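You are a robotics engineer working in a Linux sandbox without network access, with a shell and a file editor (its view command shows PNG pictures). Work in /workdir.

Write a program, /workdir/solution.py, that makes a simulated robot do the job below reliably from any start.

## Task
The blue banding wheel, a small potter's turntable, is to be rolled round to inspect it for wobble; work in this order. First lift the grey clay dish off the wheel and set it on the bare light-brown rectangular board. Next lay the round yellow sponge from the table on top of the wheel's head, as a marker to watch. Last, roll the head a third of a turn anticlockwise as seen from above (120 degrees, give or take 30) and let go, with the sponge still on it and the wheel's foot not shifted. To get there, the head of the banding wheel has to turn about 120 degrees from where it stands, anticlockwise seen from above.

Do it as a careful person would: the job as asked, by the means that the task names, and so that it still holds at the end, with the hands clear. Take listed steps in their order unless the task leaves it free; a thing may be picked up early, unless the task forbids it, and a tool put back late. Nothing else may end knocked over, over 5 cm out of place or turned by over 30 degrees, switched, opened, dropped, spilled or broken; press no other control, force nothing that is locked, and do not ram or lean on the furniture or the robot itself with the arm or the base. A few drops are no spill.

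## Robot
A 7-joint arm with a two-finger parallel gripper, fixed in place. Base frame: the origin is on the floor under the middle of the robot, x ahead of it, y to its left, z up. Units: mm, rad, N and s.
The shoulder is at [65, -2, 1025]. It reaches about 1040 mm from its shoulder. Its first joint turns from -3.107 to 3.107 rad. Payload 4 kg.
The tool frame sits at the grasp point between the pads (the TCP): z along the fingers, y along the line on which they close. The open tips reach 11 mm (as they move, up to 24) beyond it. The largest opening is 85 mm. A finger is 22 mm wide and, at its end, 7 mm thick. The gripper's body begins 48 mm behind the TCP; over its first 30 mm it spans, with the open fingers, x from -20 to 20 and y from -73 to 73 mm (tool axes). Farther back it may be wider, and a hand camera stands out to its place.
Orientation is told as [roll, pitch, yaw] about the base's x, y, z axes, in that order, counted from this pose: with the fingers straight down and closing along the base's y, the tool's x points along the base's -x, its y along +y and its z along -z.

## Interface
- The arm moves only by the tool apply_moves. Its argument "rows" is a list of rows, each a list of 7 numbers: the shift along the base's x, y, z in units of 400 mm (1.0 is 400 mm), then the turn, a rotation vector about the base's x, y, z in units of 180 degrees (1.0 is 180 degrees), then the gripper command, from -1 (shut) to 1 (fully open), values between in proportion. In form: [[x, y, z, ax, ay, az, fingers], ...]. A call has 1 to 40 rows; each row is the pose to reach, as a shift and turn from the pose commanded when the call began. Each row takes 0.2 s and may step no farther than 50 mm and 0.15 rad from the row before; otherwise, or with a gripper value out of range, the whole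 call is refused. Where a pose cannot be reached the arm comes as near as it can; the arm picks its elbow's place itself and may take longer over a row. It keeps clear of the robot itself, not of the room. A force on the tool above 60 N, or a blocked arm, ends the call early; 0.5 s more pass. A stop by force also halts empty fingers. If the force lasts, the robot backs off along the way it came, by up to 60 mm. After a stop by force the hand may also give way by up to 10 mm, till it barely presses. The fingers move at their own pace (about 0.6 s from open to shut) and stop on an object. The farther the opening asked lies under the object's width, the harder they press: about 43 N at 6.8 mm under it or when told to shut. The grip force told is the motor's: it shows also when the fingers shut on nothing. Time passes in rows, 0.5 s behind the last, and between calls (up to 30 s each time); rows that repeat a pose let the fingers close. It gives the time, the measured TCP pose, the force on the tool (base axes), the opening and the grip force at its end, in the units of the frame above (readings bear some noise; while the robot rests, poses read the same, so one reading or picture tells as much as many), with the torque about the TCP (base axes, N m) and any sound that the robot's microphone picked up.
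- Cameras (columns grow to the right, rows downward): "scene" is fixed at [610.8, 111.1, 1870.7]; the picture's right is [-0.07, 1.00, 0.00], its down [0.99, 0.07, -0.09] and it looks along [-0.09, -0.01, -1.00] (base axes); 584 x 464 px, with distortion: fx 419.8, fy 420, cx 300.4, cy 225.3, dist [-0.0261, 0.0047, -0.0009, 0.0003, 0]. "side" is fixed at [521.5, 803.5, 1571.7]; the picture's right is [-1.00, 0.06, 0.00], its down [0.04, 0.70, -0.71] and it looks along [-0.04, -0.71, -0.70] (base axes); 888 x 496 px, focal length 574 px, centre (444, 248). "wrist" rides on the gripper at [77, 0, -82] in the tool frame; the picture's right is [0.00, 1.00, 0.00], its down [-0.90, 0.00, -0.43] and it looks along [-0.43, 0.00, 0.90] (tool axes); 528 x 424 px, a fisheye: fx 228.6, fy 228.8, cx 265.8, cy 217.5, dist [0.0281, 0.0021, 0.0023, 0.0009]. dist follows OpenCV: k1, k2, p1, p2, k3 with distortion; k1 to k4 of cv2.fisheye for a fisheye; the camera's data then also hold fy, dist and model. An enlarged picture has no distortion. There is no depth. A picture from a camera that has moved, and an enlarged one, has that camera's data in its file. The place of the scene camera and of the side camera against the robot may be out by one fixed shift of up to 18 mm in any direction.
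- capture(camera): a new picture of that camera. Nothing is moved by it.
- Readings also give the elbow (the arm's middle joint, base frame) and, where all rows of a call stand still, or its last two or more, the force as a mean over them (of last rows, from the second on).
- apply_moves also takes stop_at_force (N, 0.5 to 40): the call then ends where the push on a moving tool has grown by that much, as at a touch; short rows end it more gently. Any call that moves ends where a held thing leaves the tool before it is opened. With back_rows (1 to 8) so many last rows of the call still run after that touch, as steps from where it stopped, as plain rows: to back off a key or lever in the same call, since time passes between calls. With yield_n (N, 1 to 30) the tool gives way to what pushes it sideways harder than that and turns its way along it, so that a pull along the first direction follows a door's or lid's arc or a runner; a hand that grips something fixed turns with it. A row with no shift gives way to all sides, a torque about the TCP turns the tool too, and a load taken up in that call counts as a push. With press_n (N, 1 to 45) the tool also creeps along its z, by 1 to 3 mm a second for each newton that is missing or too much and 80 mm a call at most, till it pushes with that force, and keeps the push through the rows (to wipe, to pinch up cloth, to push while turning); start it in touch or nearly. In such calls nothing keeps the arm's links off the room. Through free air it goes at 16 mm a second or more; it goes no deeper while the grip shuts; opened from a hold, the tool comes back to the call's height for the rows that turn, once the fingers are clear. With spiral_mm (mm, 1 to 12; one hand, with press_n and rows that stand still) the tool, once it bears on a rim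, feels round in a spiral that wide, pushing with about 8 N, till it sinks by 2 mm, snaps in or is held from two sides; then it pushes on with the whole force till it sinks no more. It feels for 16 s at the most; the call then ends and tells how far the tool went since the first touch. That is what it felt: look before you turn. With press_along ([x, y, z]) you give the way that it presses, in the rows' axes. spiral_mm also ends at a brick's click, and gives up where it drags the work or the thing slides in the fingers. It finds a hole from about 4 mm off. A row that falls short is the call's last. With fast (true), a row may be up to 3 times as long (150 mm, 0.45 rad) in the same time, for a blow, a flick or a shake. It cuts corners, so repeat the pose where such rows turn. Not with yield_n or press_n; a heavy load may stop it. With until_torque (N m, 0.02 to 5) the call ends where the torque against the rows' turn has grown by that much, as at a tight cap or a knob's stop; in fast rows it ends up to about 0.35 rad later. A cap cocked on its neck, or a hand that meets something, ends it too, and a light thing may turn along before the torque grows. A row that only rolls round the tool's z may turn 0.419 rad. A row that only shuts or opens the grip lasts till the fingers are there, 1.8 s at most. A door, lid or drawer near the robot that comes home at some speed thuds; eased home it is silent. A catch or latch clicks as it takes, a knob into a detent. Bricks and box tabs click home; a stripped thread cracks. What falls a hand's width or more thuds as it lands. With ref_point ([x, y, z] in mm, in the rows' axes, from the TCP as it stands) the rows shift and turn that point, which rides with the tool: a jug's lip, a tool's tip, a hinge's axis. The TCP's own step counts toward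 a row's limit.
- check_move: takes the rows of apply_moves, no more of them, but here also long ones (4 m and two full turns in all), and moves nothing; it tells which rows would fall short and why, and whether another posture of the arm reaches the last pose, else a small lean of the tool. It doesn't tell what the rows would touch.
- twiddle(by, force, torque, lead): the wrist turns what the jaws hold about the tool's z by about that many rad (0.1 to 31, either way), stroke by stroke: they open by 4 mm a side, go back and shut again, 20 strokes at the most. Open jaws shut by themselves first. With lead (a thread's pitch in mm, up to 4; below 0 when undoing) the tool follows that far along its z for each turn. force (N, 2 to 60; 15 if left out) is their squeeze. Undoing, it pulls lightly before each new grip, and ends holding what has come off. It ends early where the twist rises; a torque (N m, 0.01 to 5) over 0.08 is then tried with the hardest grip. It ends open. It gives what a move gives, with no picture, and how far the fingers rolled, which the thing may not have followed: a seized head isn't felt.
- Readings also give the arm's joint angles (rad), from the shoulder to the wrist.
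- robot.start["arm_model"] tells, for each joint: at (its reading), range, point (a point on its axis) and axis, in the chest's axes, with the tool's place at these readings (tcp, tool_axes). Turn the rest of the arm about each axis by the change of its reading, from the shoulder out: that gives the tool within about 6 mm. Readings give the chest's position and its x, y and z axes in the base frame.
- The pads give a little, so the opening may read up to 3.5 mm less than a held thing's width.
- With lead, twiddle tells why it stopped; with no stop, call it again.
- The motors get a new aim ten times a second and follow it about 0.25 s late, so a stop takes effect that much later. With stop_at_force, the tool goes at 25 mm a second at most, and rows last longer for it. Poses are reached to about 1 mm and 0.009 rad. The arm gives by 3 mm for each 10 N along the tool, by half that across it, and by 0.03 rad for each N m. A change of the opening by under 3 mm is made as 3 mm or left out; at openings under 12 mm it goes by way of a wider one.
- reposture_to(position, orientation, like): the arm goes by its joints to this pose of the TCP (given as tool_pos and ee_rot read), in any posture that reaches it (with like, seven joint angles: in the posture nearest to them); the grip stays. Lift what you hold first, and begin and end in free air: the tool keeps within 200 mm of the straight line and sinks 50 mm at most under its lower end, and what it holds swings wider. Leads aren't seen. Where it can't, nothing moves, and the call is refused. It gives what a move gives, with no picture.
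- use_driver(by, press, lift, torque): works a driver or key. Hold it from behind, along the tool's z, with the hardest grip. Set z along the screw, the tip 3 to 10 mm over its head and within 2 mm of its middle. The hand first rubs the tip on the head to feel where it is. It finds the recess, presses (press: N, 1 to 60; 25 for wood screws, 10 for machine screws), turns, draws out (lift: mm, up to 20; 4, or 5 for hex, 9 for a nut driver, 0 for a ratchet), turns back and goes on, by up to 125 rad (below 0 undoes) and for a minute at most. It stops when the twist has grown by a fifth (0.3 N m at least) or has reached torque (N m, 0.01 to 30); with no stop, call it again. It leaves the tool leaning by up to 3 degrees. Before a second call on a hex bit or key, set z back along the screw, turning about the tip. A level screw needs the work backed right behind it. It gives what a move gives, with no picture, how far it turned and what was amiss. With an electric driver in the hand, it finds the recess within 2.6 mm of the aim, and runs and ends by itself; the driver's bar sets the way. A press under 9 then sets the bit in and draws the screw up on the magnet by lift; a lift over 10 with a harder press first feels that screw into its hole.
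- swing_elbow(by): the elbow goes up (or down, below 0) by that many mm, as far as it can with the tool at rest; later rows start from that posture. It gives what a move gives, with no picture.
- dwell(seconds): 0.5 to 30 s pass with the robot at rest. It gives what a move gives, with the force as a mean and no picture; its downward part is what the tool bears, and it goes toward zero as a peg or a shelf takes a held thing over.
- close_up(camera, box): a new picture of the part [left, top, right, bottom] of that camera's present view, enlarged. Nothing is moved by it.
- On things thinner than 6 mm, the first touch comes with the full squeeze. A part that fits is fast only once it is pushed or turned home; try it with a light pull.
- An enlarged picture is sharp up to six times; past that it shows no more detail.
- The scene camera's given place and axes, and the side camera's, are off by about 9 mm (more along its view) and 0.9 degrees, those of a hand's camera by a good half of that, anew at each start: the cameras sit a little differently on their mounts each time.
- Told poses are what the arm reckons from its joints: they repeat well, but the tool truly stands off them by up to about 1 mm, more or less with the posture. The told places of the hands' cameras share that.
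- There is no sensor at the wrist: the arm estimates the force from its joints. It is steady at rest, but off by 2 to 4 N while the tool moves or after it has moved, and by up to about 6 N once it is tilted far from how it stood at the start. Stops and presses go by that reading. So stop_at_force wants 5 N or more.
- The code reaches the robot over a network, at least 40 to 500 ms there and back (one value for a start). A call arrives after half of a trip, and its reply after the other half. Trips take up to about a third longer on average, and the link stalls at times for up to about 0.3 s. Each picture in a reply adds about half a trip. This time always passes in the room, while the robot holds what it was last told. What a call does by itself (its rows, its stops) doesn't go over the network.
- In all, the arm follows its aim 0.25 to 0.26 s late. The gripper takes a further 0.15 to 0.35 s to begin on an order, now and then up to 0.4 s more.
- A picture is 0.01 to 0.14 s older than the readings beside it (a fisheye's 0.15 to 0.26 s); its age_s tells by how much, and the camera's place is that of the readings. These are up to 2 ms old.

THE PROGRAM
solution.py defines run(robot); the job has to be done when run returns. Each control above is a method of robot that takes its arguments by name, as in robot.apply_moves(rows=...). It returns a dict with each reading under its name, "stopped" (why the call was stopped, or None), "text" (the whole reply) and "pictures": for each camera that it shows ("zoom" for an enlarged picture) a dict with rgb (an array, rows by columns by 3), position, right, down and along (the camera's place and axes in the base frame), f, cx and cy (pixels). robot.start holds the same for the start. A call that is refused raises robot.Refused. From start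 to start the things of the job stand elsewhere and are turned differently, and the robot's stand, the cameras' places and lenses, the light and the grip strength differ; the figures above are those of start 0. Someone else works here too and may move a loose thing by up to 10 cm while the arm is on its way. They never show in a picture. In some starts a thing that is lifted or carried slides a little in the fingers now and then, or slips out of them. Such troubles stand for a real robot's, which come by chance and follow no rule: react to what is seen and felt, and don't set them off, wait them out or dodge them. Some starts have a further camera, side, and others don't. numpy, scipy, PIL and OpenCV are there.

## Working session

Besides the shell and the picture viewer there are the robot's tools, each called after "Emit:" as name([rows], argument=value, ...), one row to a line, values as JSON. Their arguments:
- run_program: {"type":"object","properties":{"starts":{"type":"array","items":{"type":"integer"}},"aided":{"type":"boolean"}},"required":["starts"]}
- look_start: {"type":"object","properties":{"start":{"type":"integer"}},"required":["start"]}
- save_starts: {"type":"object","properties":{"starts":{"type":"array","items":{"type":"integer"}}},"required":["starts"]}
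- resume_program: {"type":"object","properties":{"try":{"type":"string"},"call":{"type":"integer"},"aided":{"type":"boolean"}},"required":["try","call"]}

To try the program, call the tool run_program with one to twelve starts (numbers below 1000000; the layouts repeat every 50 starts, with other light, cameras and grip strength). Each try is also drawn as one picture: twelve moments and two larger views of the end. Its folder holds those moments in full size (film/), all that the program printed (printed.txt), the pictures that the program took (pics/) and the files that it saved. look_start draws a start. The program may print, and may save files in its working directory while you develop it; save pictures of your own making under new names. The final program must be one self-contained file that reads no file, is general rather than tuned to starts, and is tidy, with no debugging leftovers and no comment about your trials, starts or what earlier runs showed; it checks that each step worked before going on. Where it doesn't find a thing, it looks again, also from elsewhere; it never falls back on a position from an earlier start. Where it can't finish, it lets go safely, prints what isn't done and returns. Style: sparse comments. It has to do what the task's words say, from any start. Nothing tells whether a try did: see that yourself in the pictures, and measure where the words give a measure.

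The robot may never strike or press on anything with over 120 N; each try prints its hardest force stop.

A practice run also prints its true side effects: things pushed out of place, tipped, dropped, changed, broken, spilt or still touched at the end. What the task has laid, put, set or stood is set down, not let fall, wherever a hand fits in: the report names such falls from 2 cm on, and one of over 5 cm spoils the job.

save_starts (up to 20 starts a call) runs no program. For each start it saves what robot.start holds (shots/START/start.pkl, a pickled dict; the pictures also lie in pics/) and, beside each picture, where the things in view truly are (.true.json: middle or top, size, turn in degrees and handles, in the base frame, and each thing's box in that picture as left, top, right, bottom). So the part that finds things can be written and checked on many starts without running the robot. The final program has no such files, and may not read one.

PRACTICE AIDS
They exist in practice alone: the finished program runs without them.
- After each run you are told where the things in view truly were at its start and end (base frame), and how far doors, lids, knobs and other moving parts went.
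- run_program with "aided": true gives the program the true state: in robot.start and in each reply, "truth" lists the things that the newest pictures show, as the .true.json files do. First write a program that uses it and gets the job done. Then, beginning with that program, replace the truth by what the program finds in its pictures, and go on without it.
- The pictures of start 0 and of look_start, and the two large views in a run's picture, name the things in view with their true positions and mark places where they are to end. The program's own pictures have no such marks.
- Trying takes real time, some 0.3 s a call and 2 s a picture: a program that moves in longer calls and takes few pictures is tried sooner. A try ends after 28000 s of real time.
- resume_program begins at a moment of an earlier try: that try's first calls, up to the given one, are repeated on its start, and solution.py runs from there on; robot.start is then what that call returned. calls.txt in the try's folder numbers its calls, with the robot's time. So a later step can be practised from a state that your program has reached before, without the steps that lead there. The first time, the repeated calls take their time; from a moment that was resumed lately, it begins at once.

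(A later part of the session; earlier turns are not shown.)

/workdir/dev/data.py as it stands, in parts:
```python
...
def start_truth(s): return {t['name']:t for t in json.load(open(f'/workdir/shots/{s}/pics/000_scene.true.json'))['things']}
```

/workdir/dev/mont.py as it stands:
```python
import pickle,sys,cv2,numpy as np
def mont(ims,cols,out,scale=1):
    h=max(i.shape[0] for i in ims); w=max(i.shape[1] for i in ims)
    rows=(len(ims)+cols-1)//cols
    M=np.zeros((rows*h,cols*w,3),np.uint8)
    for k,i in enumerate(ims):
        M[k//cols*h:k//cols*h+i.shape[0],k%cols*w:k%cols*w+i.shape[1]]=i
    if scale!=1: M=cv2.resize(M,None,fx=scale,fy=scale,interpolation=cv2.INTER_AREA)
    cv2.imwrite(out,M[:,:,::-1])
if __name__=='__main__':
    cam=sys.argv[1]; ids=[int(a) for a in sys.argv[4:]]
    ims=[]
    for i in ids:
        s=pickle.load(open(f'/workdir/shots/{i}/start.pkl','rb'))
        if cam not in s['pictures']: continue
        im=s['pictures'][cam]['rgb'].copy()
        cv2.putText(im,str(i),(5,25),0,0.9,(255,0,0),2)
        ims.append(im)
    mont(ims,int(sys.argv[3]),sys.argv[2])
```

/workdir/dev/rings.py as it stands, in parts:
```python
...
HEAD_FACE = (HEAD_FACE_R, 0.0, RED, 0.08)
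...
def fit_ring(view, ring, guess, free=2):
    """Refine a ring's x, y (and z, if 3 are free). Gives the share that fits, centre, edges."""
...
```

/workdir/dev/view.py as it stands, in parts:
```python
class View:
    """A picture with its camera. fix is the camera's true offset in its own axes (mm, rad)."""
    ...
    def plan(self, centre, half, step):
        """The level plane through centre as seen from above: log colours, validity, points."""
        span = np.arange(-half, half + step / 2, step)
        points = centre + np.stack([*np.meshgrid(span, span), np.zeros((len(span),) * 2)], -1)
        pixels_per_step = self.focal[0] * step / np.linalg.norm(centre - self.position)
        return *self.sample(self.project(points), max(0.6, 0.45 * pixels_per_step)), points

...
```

View /workdir/runs/006_start0/film.png

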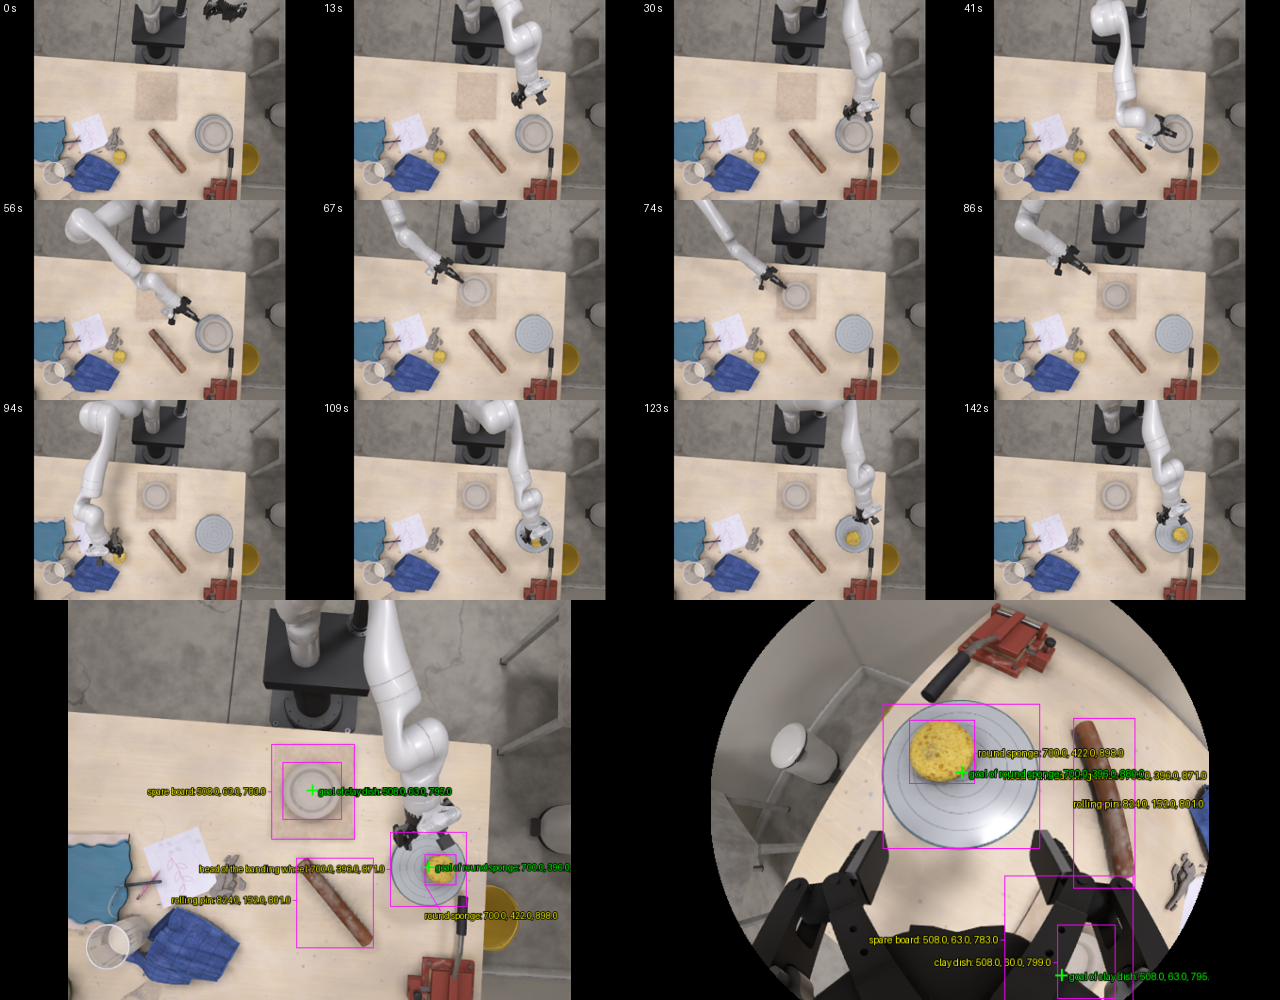

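Emit:
run_program(starts=[13,14,15,16,17,18,19], aided=true)

```text
start 13: the program ran to its end; ended at 208 s after 79 calls; force stops 0; side effects: none; picture: runs/007_start13/film.png
truly, at the start (base frame, mm): clay dish middle [728.0, 315.0, 892.0], turned -90.0 degrees; spare board middle [370.0, 206.0, 783.0], turned 5.0 degrees; round sponge middle [781.0, -120.0, 798.0]; banding wheel top [728.0, 315.0, 880.0], turned -90.0 degrees; head of the banding wheel middle [728.0, 315.0, 871.0], turned to -0.0 degrees (shut 0.0, open 360.0)
truly, at the end (base frame, mm): clay dish middle [374.0, 205.0, 799.0], turned -90.0 degrees; spare board middle [370.0, 206.0, 783.0], turned 5.0 degrees; round sponge middle [727.0, 341.0, 898.0]; banding wheel top [728.0, 315.0, 880.0], turned 32.0 degrees; head of the banding wheel middle [728.0, 315.0, 871.0], turned to 121.9 degrees (shut 0.0, open 360.0); banding wheel middle [728.0, 315.0, 811.0], turned -90.0 degrees; rolling pin middle [852.0, 72.0, 801.0], turned 44.0 degrees; lever of the tile press middle [907.0, 495.0, 834.0], turned to -0.0 degrees (shut 0.0, open 88.0); lifting knob of the tile press middle [950.0, 466.0, 809.0], slid to -0.0 (shut 0.0, open 10.0)
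truly, parts that move: head of the banding wheel turns from 0 (shut) to 360 (open) degrees: -0 at the start, -0 to 123.2 on the way, 121.9 at the end; lever of the tile press turns from 0 (shut) to 88 (open) degrees: -0 at the start, -0 to -0 on the way, -0 at the end; lifting knob of the tile press slides from 0 (shut) to 10 (open) mm: -0 at the start, -0 to -0 on the way, -0 at the end
The head has turned by 116 degrees.
calls 79

start 14: the program ran to its end; ended at 157 s after 66 calls; force stops 0; side effects: none; picture: runs/007_start14/film.png
truly, at the start (base frame, mm): clay dish middle [691.0, 365.0, 892.0], turned -90.0 degrees; spare board middle [424.0, -51.0, 783.0], turned 167.0 degrees; round sponge middle [831.0, -70.0, 798.0]; banding wheel top [691.0, 365.0, 880.0], turned -90.0 degrees; head of the banding wheel middle [691.0, 365.0, 871.0], turned to -0.0 degrees (shut 0.0, open 360.0); clay scrap middle [679.0, -126.0, 783.0], turned -90.0 degrees; clay scrap middle [707.0, -105.0, 792.0], turned -87.0 degrees; clay scrap middle [720.0, -103.0, 783.0], turned -90.0 degrees
truly, at the end (base frame, mm): clay dish middle [424.0, -57.0, 799.0], turned -90.0 degrees; spare board middle [424.0, -51.0, 783.0], turned 167.0 degrees; round sponge middle [692.0, 390.0, 898.0]; banding wheel top [691.0, 365.0, 880.0], turned 27.0 degrees; head of the banding wheel middle [691.0, 365.0, 871.0], turned to 116.6 degrees (shut 0.0, open 360.0); banding wheel middle [691.0, 365.0, 811.0], turned -90.0 degrees; rolling pin middle [815.0, 122.0, 801.0], turned 44.0 degrees
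truly, parts that move: head of the banding wheel turns from 0 (shut) to 360 (open) degrees: -0 at the start, -0 to 118.9 on the way, 116.6 at the end; lever of the tile press turns from 0 (shut) to 88 (open) degrees: -0 at the start, -0 to -0 on the way, -0 at the end; lifting knob of the tile press slides from 0 (shut) to 10 (open) mm: -0 at the start, -0 to -0 on the way, -0 at the end
The head has turned by 111 degrees.
calls 66

start 15: the program ran to its end; ended at 155 s after 64 calls; force stops 0; side effects: none; picture: runs/007_start15/film.png
truly, at the start (base frame, mm): clay dish middle [525.0, 365.0, 892.0], turned -90.0 degrees; spare board middle [343.0, 99.0, 783.0], turned -1.0 degrees; round sponge middle [781.0, -70.0, 798.0]; banding wheel top [525.0, 365.0, 880.0], turned -90.0 degrees; head of the banding wheel middle [525.0, 365.0, 871.0], turned to -0.0 degrees (shut 0.0, open 360.0)
truly, at the end (base frame, mm): clay dish middle [343.0, 98.0, 799.0], turned -90.0 degrees; spare board middle [343.0, 99.0, 783.0], turned -1.0 degrees; round sponge middle [524.0, 392.0, 898.0]; banding wheel top [525.0, 365.0, 880.0], turned 29.0 degrees; head of the banding wheel middle [525.0, 365.0, 871.0], turned to 119.3 degrees (shut 0.0, open 360.0); banding wheel middle [525.0, 365.0, 811.0], turned -90.0 degrees; rolling pin middle [649.0, 122.0, 801.0], turned 44.0 degrees
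truly, parts that move: head of the banding wheel turns from 0 (shut) to 360 (open) degrees: -0 at the start, -0 to 121 on the way, 119.3 at the end; lever of the tile press turns from 0 (shut) to 88 (open) degrees: -0 at the start, -0 to -0 on the way, -0 at the end; lifting knob of the tile press slides from 0 (shut) to 10 (open) mm: -0 at the start, -0 to -0 on the way, -0 at the end
The head has turned by 112 degrees.
calls 64

start 16: the program ran to its end; ended at 153 s after 64 calls; force stops 0; side effects: none; picture: runs/007_start16/film.png
truly, at the start (base frame, mm): clay dish middle [631.0, 365.0, 892.0], turned -90.0 degrees; spare board middle [421.0, 100.0, 783.0], turned -90.0 degrees; round sponge middle [881.0, -70.0, 798.0]; banding wheel top [631.0, 365.0, 880.0], turned -90.0 degrees; head of the banding wheel middle [631.0, 365.0, 871.0], turned to -0.0 degrees (shut 0.0, open 360.0)
truly, at the end (base frame, mm): clay dish middle [422.0, 98.0, 799.0], turned -90.0 degrees; spare board middle [421.0, 100.0, 783.0], turned -90.0 degrees; round sponge middle [631.0, 391.0, 898.0]; banding wheel top [631.0, 365.0, 880.0], turned 24.0 degrees; head of the banding wheel middle [631.0, 365.0, 871.0], turned to 114.0 degrees (shut 0.0, open 360.0); banding wheel middle [631.0, 365.0, 811.0], turned -90.0 degrees; rolling pin middle [755.0, 122.0, 801.0], turned 44.0 degrees
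truly, parts that move: head of the banding wheel turns from 0 (shut) to 360 (open) degrees: -0 at the start, -0.8 to 115.9 on the way, 114 at the end; lever of the tile press turns from 0 (shut) to 88 (open) degrees: -0 at the start, -0 to -0 on the way, -0 at the end; lifting knob of the tile press slides from 0 (shut) to 10 (open) mm: -0 at the start, -0 to -0 on the way, -0 at the end
The head has turned by 109 degrees.
calls 64

start 17: the program ran to its end; ended at 143 s after 63 calls; force stops 0; side effects: none; picture: runs/007_start17/film.png
truly, at the start (base frame, mm): clay dish middle [771.0, 362.0, 892.0], turned -88.0 degrees; spare board middle [445.0, 124.0, 783.0], turned -102.0 degrees; round sponge middle [781.0, -70.0, 798.0]; banding wheel top [756.0, 365.0, 880.0], turned -90.0 degrees; head of the banding wheel middle [756.0, 365.0, 871.0], turned to 0.0 degrees (shut 0.0, open 360.0)
truly, at the end (base frame, mm): clay dish middle [446.0, 125.0, 799.0], turned -89.0 degrees; spare board middle [445.0, 124.0, 783.0], turned -102.0 degrees; round sponge middle [756.0, 389.0, 898.0]; banding wheel top [756.0, 365.0, 880.0], turned 26.0 degrees; head of the banding wheel middle [756.0, 365.0, 871.0], turned to 116.2 degrees (shut 0.0, open 360.0); banding wheel middle [756.0, 365.0, 811.0], turned -90.0 degrees; rolling pin middle [880.0, 122.0, 801.0], turned 44.0 degrees; lever of the tile press middle [907.0, 545.0, 834.0], turned to -0.0 degrees (shut 0.0, open 88.0); lifting knob of the tile press middle [950.0, 516.0, 809.0], slid to -0.0 (shut 0.0, open 10.0)
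truly, parts that move: head of the banding wheel turns from 0 (shut) to 360 (open) degrees: 0 at the start, -2.5 to 119.2 on the way, 116.2 at the end; lever of the tile press turns from 0 (shut) to 88 (open) degrees: -0 at the start, -0 to -0 on the way, -0 at the end; lifting knob of the tile press slides from 0 (shut) to 10 (open) mm: -0 at the start, -0 to -0 on the way, -0 at the end
The head has turned by 113 degrees.
calls 63

start 18: the program ran to its end; ended at 222 s after 124 calls; force stops 0; side effects: none; picture: runs/007_start18/film.png
truly, at the start (base frame, mm): clay dish middle [795.0, 365.0, 892.0], turned -90.0 degrees; spare board middle [420.0, 144.0, 783.0], turned -24.0 degrees; round sponge middle [831.0, -70.0, 798.0]; banding wheel top [795.0, 365.0, 880.0], turned -90.0 degrees; head of the banding wheel middle [795.0, 365.0, 871.0], turned to -0.0 degrees (shut 0.0, open 360.0)
truly, at the end (base frame, mm): clay dish middle [423.0, 148.0, 799.0], turned -97.0 degrees; spare board middle [420.0, 144.0, 783.0], turned -24.0 degrees; round sponge middle [799.0, 392.0, 898.0]; banding wheel top [795.0, 365.0, 880.0], turned 89.0 degrees; head of the banding wheel middle [795.0, 365.0, 871.0], turned to 179.1 degrees (shut 0.0, open 360.0); banding wheel middle [795.0, 365.0, 811.0], turned -90.0 degrees; rolling pin middle [919.0, 122.0, 801.0], turned 44.0 degrees; lever of the tile press middle [957.0, 545.0, 834.0], turned to -0.0 degrees (shut 0.0, open 88.0); lifting knob of the tile press middle [1000.0, 516.0, 809.0], slid to -0.0 (shut 0.0, open 10.0)
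truly, parts that move: head of the banding wheel turns from 0 (shut) to 360 (open) degrees: -0 at the start, -0 to 180.2 on the way, 179.1 at the end; lever of the tile press turns from 0 (shut) to 88 (open) degrees: -0 at the start, -0 to -0 on the way, -0 at the end; lifting knob of the tile press slides from 0 (shut) to 10 (open) mm: -0 at the start, -0 to -0 on the way, -0 at the end
STOP 43 stopped in row 15: the held thing left the tool; the commanded pose is now the measured one
STOP 58 stopped in row 14: the held thing left the tool; the commanded pose is now the measured one
The head has turned by 113 degrees.
calls 124

start 19: the program ran to its end; ended at 151 s after 65 calls; force stops 0; side effects: none; picture: runs/007_start19/film.png
truly, at the start (base frame, mm): clay dish middle [881.0, 315.0, 892.0], turned -90.0 degrees; spare board middle [620.0, 196.0, 783.0], turned 97.0 degrees; round sponge middle [881.0, -120.0, 798.0]; banding wheel top [881.0, 315.0, 880.0], turned -90.0 degrees; head of the banding wheel middle [881.0, 315.0, 871.0], turned to -0.0 degrees (shut 0.0, open 360.0)
truly, at the end (base frame, mm): clay dish middle [620.0, 196.0, 799.0], turned -90.0 degrees; spare board middle [620.0, 196.0, 783.0], turned 97.0 degrees; round sponge middle [883.0, 340.0, 898.0]; banding wheel top [881.0, 315.0, 880.0], turned 30.0 degrees; head of the banding wheel middle [881.0, 315.0, 871.0], turned to 119.8 degrees (shut 0.0, open 360.0); banding wheel middle [881.0, 315.0, 811.0], turned -90.0 degrees; lever of the tile press middle [1007.0, 495.0, 834.0], turned to -0.0 degrees (shut 0.0, open 88.0); rolling pin middle [1005.0, 72.0, 801.0], turned 44.0 degrees; lifting knob of the tile press middle [1050.0, 466.0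, 809.0], slid to -0.0 (shut 0.0, open 10.0)
truly, parts that move: head of the banding wheel turns from 0 (shut) to 360 (open) degrees: -0 at the start, -0.9 to 120.9 on the way, 119.8 at the end; lever of the tile press turns from 0 (shut) to 88 (open) degrees: -0 at the start, -0 to -0 on the way, -0 at the end; lifting knob of the tile press slides from 0 (shut) to 10 (open) mm: -0 at the start, -0 to -0 on the way, -0 at the end
The head has turned by 114 degrees.
calls 65
```

```bash
cd /workdir/runs/007_start18; grep -v "fit_ring\|close_up\|T rolling\|T lever\|T lifting\|T banding\|T round\|T clay scrap\|T spare" log.txt | sed -n '38,175p' | cut -c1-190 | sed 's/ q \[[^]]*\]//'
```

```text
    ** wheel_in -> [790.24, 365.46, 872.77]
       T clay dish [795.0, 365.0, 892.0] 0
       T head of the banding wheel [795.0, 365.0, 871.0] -0.0
    search_rings -> (0.45, [790.24, 366.46, 872.77])
    calibrate -> ([-0.12, -3.73, -5.53, -0.01, 0.01, 0.0], [796.78, 362.59, 878.73], 0.27)
    ** measure_wheel -> [796.78, 362.59, 878.73]
15 capture {'camera': 'scene'}
       T clay dish [795.0, 365.0, 892.0] 0
       T head of the banding wheel [795.0, 365.0, 871.0] -0.0
    search_board -> (0.38, [434.5, 130.69, 785.73], 2.69)
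16 capture {'camera': 'side'}
       T clay dish [795.0, 365.0, 892.0] 0
       T head of the banding wheel [795.0, 365.0, 871.0] -0.0
    search_board -> (0.71, [430.5, 138.69, 785.73], 2.72)
    ** dish_azimuth -> 1.42
    ** dish_azimuth -> 1.42
17 reposture_to 0 {} t 49.9 [753.4, 262.1, 1009.0] [-0.695, 0.003, 2.728] F [0.4, 0.5, -0.3] gap 85.1 0.0   
18 capture {'camera': 'wrist'}
       T clay dish [795.0, 365.0, 892.0] 0
       T head of the banding wheel [795.0, 365.0, 871.0] -0.0
    search_rings -> (0.45, [798.78, 340.59, 878.73])
       T clay dish [795.0, 365.0, 892.0] 0
       T head of the banding wheel [795.0, 365.0, 871.0] -0.0
    ** inspect_dish -> ([798.45, 330.65, 898.52], View)
    ** dish_azimuth -> 1.42
20 reposture_to 0 {} t 52.7 [776.5, 185.4, 998.6] [-1.031, 0.002, 2.991] F [1.2, 0.4, -0.4] gap 85.1 0.1   
21 apply_moves 1 {} t 54.5 [776.0, 184.6, 979.6] [-1.028, 0.0, 2.993] F [-0.2, -0.1, -1.0] gap 18.0 0.1   
22 capture {'camera': 'wrist'}
       T clay dish [795.0, 365.0, 892.0] 0
       T head of the banding wheel [795.0, 365.0, 871.0] -0.0
    search_rings -> (0.49, [814.45, 326.65, 898.52])
23 apply_moves 2 {} t 55.7 [782.5, 218.7, 944.1] [-1.03, -0.001, 2.995] F [0.8, 0.6, 1.3] gap 18.5 0.1   
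24 apply_moves 6 {'stop_at_force': 8} t 57.7 [785.3, 244.9, 929.2] [-1.028, 0.0, 2.993] F [1.8, 1.1, 0.2] gap 18.0 0.0   
25 apply_moves 3 {} t 59.3 [785.2, 245.0, 929.1] [-1.028, 0.0, 2.993] F [1.8, 1.0, 0.2] gap 0.0 33.6   
    ** pick_dish -> False
26 apply_moves 3 {} t 60.9 [785.2, 245.0, 929.1] [-1.028, 0.0, 2.993] F [1.8, 1.0, 0.2] gap 18.0 0.1   
27 apply_moves 6 {} t 62.7 [779.6, 205.8, 951.9] [-1.028, 0.0, 2.993] F [0.7, -0.5, 1.3] gap 18.0 0.0   
28 apply_moves 2 {} t 63.7 [779.6, 206.0, 999.1] [-1.026, 0.0, 2.993] F [1.6, -0.2, -0.1] gap 18.0 0.0   
29 apply_moves 3 {} t 65.9 [779.4, 206.5, 998.8] [-1.028, -0.002, 2.984] F [1.5, 0.3, 0.3] gap 85.1 0.0   
30 reposture_to 0 {} t 67.9 [754.4, 231.1, 1029.1] [-0.698, 0.0, 2.732] F [0.7, -1.1, -0.3] gap 85.1 0.1   
31 capture {'camera': 'wrist'}
       T clay dish [795.0, 365.0, 892.0] 0
       T head of the banding wheel [795.0, 365.0, 871.0] -0.0
    search_rings -> (0.28, [814.45, 330.65, 910.52])
    ** inspect_dish -> None
32 capture {'camera': 'scene'}
       T clay dish [795.0, 365.0, 892.0] 0
       T head of the banding wheel [795.0, 365.0, 871.0] -0.0
    search_rings -> (0.46, [748.5, 12.69, 781.73])
    search_rings -> (0.75, [804.78, 352.59, 878.73])
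33 reposture_to 0 {} t 69.7 [761.6, 251.9, 1009.6] [-0.697, -0.002, 2.733] F [0.4, -0.6, -0.1] gap 85.1 0.1   
34 capture {'camera': 'wrist'}
       T clay dish [795.0, 365.0, 892.0] 0
       T head of the banding wheel [795.0, 365.0, 871.0] -0.0
    search_rings -> (0.44, [796.78, 362.59, 878.73])
       T clay dish [795.0, 365.0, 892.0] 0
       T head of the banding wheel [795.0, 365.0, 871.0] -0.0
    ** inspect_dish -> ([796.96, 362.52, 878.73], View)
    ** dish_azimuth -> 1.42
36 reposture_to 0 {} t 72.4 [774.3, 217.2, 998.8] [-1.03, 0.0, 2.99] F [1.3, 0.5, 0.3] gap 85.1 0.0   
37 apply_moves 2 {} t 73.9 [775.5, 217.1, 960.1] [-1.03, 0.004, 2.998] F [0.5, 0.2, 0.0] gap 31.9 2.6   
38 capture {'camera': 'wrist'}
       T clay dish [795.0, 365.0, 892.0] 0
       T head of the banding wheel [795.0, 365.0, 871.0] -0.0
    search_rings -> (0.70, [796.96, 364.52, 878.73])
39 apply_moves 2 {} t 75.1 [780.3, 250.7, 923.7] [-1.03, -0.005, 2.991] F [1.5, -0.3, -0.6] gap 18.0 0.1   
40 apply_moves 6 {'stop_at_force': 8} t 77.1 [784.2, 275.8, 909.1] [-1.028, -0.004, 2.99] F [1.2, 0.0, 0.3] gap 18.0 0.0   
41 apply_moves 3 {} t 78.9 [784.4, 276.1, 911.2] [-1.046, 0.002, 2.99] F [1.2, 0.9, 2.9] gap 4.8 41.9   
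    ** pick_dish -> True
42 apply_moves 4 {} t 80.3 [783.8, 276.0, 941.4] [-1.03, 0.0, 2.99] F [1.4, 0.7, -2.3] gap 4.4 42.2   
43 apply_moves 23 {} t 83.8 [537.8, 126.3, 943.8] [-1.03, 0.0, 2.99] F [0.4, 0.9, 0.5] gap 0.0 34.0 stopped in row 15: the held thing left the
    ** carry_dish -> None
44 apply_moves 3 {} t 85.3 [538.0, 126.3, 943.7] [-1.03, -0.002, 2.99] F [0.9, 0.6, 0.3] gap 18.0 0.1   
45 apply_moves 6 {} t 87.3 [532.1, 87.5, 967.0] [-1.028, 0.0, 2.99] F [1.8, -0.8, 0.6] gap 18.0 0.0   
46 apply_moves 2 {} t 88.3 [532.2, 87.8, 999.1] [-1.028, -0.001, 2.99] F [0.6, 0.7, 0.8] gap 18.0 0.0   
47 apply_moves 3 {} t 90.5 [532.0, 88.5, 999.1] [-1.028, -0.001, 2.99] F [0.5, 1.1, 1.0] gap 84.7 0.1   
48 capture {'camera': 'scene'}
       T clay dish [603.0, 215.0, 797.0] 6
       T head of the banding wheel [795.0, 365.0, 871.0] 60.1
    search_rings -> (0.68, [613.5, 201.69, 781.73])
    search_rings -> (0.25, [802.78, 352.59, 878.73])
49 reposture_to 0 {} t 92.6 [586.8, 21.1, 998.8] [-0.698, 0.0, 2.995] F [1.5, -1.6, 0.7] gap 84.7 0.0   
50 capture {'camera': 'wrist'}
       T clay dish [603.0, 215.0, 797.0] 6
       T head of the banding wheel [795.0, 365.0, 871.0] 60.1
       T paper pattern [720.0, -260.0, 781.0] 
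    search_rings -> (0.44, [603.5, 221.69, 773.73])
       T clay dish [603.0, 215.0, 797.0] 6
       T head of the banding wheel [795.0, 365.0, 871.0] 60.1
       T paper pattern [720.0, -260.0, 781.0] 
    ** inspect_dish -> ([604.21, 204.86, 785.73], View)
    search_board -> (0.51, [430.5, 134.69, 785.73], 2.72)
    ** dish_azimuth -> 1.60
52 reposture_to 0 {} t 95.8 [608.4, 57.4, 999.1] [-1.026, 0.0, -3.115] F [0.6, 0.3, 0.6] gap 84.7 0.0   
53 apply_moves 6 {} t 97.6 [606.9, 57.8, 866.2] [-1.03, 0.0, -3.115] F [1.3, 0.5, -0.2] gap 18.0 0.2   
54 capture {'camera': 'wrist'}
       T clay dish [603.0, 215.0, 797.0] 6
       T head of the banding wheel [795.0, 365.0, 871.0] 60.1
    search_rings -> (0.49, [604.21, 204.86, 785.73])
55 apply_moves 2 {} t 98.8 [607.8, 91.9, 831.3] [-1.039, 0.0, -3.115] F [0.4, 0.1, 1.1] gap 18.0 0.1   
56 apply_moves 6 {'stop_at_force': 8} t 100.8 [606.2, 118.1, 816.0] [-1.028, 0.0, -3.115] F [1.2, -0.7, 1.1] gap 18.0 0.2   
57 apply_moves 3 {} t 102.4 [605.9, 118.8, 818.4] [-1.032, 0.0, -3.123] F [0.5, 0.4, 3.8] gap 4.0 41.9   
    ** pick_dish -> True
58 apply_moves 14 {} t 105.8 [605.8, 117.8, 941.4] [-1.025, -0.002, -3.117] F [1.1, -0.1, 0.6] gap 0.0 35.7 stopped in row 14: the held thing 
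    ** carry_dish -> None
59 apply_moves 3 {} t 107.4 [605.8, 117.6, 941.4] [-1.025, -0.002, -3.117] F [1.3, -0.2, 0.5] gap 18.0 0.0   
60 apply_moves 6 {} t 109.2 [606.7, 78.8, 965.2] [-1.023, 0.0, -3.117] F [0.2, -0.8, -0.2] gap 18.0 0.2   
61 apply_moves 2 {} t 110.2 [606.6, 78.6, 998.5] [-1.023, -0.002, -3.117] F [0.5, -0.7, 0.2] gap 18.0 0.0   
62 apply_moves 3 {} t 112.0 [606.7, 78.7, 998.3] [-1.024, -0.002, -3.117] F [0.5, -0.8, 0.2] gap 84.7 0.0   
63 capture {'camera': 'scene'}
       T clay dish [627.0, 103.0, 792.0] 0
       T head of the banding wheel [795.0, 365.0, 871.0] 60.1
    search_rings -> (0.60, [640.5, 90.69, 781.73])
    search_rings -> (0.25, [802.78, 352.59, 878.73])
64 reposture_to 0 {} t 114.5 [613.0, -88.7, 998.8] [-0.7, -0.002, 2.992] F [0.8, -0.1, 0.0] gap 84.7 0.0   
65 capture {'camera': 'wrist'}
       T clay dish [627.0, 103.0, 792.0] 0
       T head of the banding wheel [795.0, 365.0, 871.0] 60.1
       T paper pattern [720.0, -260.0, 781.0] 
    search_rings -> (0.60, [626.5, 106.69, 773.73])
       T clay dish [627.0, 103.0, 792.0] 0
       T head of the banding wheel [795.0, 365.0, 871.0] 60.1
       T paper pattern [720.0, -260.0, 781.0] 
    ** inspect_dish -> ([628.06, 101.25, 778.73], View)
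    search_board -> (0.64, [426.5, 134.69, 785.73], 2.76)
    ** dish_azimuth -> 1.42
67 reposture_to 0 {} t 118.4 [606.2, -44.4, 998.8] [-1.028, 0.0, 2.99] F [1.4, -0.2, -0.3] gap 84.7 0.0   
68 apply_moves 6 {} t 120.2 [605.6, -44.7, 859.5] [-1.033, 0.0, 2.995] F [1.8, 0.4, 1.5] gap 18.0 0.0   
69 capture {'camera': 'wrist'}
       T clay dish [627.0, 103.0, 792.0] 0
       T head of the banding wheel [795.0, 365.0, 871.0] 60.1
       T paper pattern [720.0, -260.0, 781.0] 
    search_rings -> (0.65, [630.06, 97.25, 778.73])
70 apply_moves 2 {} t 121.3 [611.7, -10.4, 824.9] [-1.033, 0.0, 2.995] F [0.9, -0.9, 0.2] gap 18.0 0.1   
71 apply_moves 6 {'stop_at_force': 8} t 123.4 [614.7, 15.2, 808.9] [-1.024, 0.0, 2.988] F [1.7, 0.3, 0.1] gap 18.0 0.1   
72 apply_moves 3 {} t 125.0 [615.6, 15.2, 808.8] [-1.024, 0.0, 2.988] F [1.4, 0.1, 0.4] gap 0.0 34.1   
    ** pick_dish -> False
73 apply_moves 3 {} t 126.6 [615.6, 15.2, 808.8] [-1.024, 0.0, 2.988] F [1.4, 0.1, 0.4] gap 18.0 0.0   
```

View /workdir/runs/007_start18/film.png

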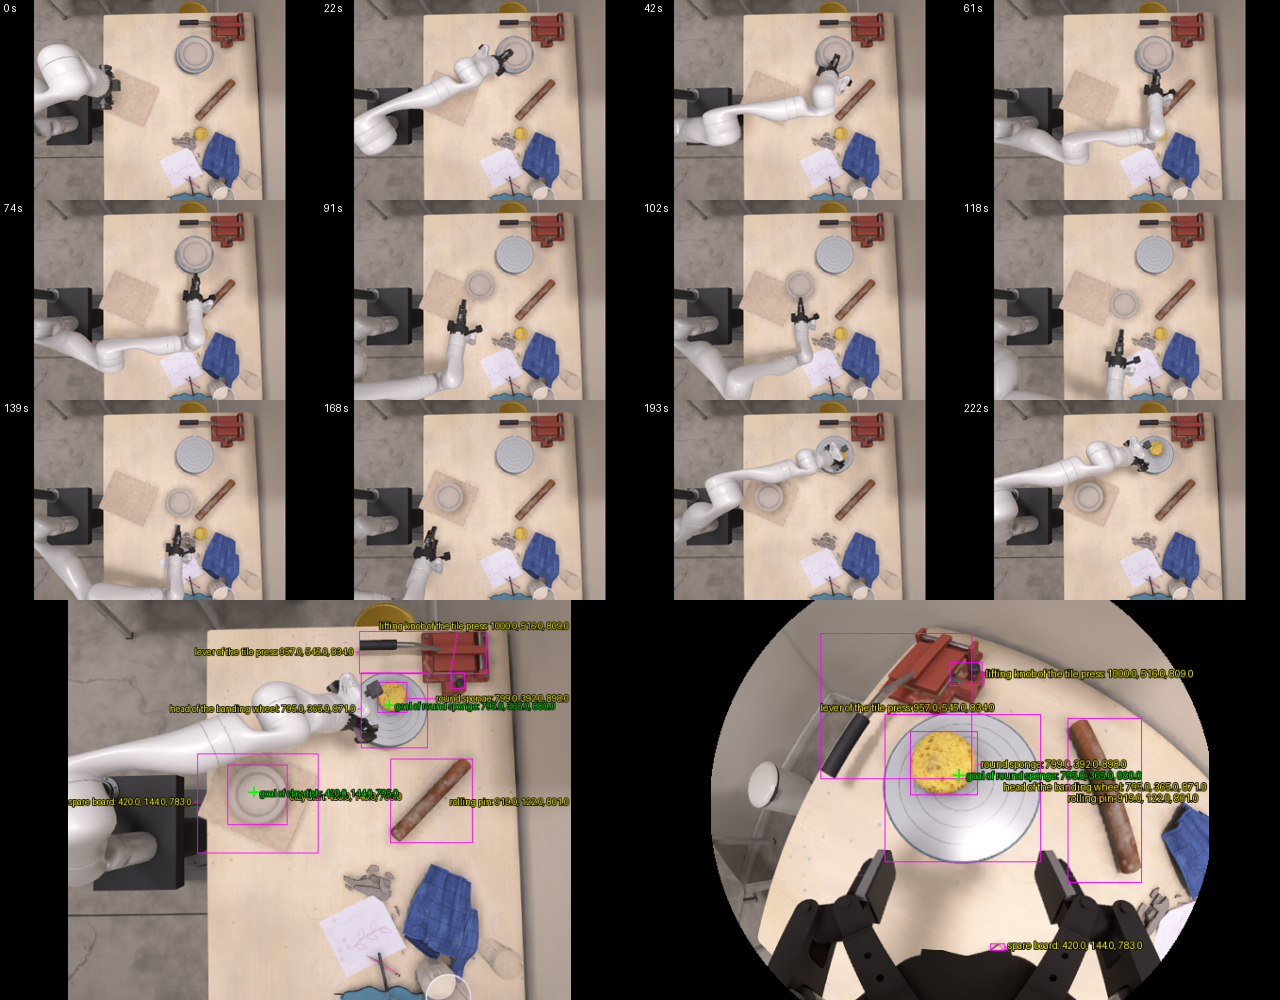

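```bash
cd /workdir/dev; cat > t13.py <<'EOF'
for f in ('head','view','rings','data'): exec(open(f'/workdir/dev/{f}.py').read())
from mont import mont
F=pickle.load(open('fix.pkl','rb')); ims=[]
def enh(col,s=12,k=.05):
    hp=col-cv2.GaussianBlur(col,(0,0),s); return np.clip(128+hp/k*128,0,255).astype(np.uint8)
for s in (1,5,9):
    W=np.array(start_truth(s)['banding wheel']['top'],float)
    for t in ('p4z','t4z'):
        v=View(pic(s,t),F[s]); c=fit_ring(v,HEAD_FACE,W,3)[1]
        col,val,pts=v.plan(c,110,.45); ims.append(enh(cv2.GaussianBlur(col,(0,0),1.2),14,.04))
    v=View(pic(s,'v3z')); im=v.picture['rgb'][150:400,150:400]; ims.append(cv2.resize(np.clip(im*1.8,0,255).astype(np.uint8),(490,490),interpolation=cv2.INTER_CUBIC))
mont(ims,3,'m1.png',1)
EOF
python3 t13.py
```

```text
(no output)
```

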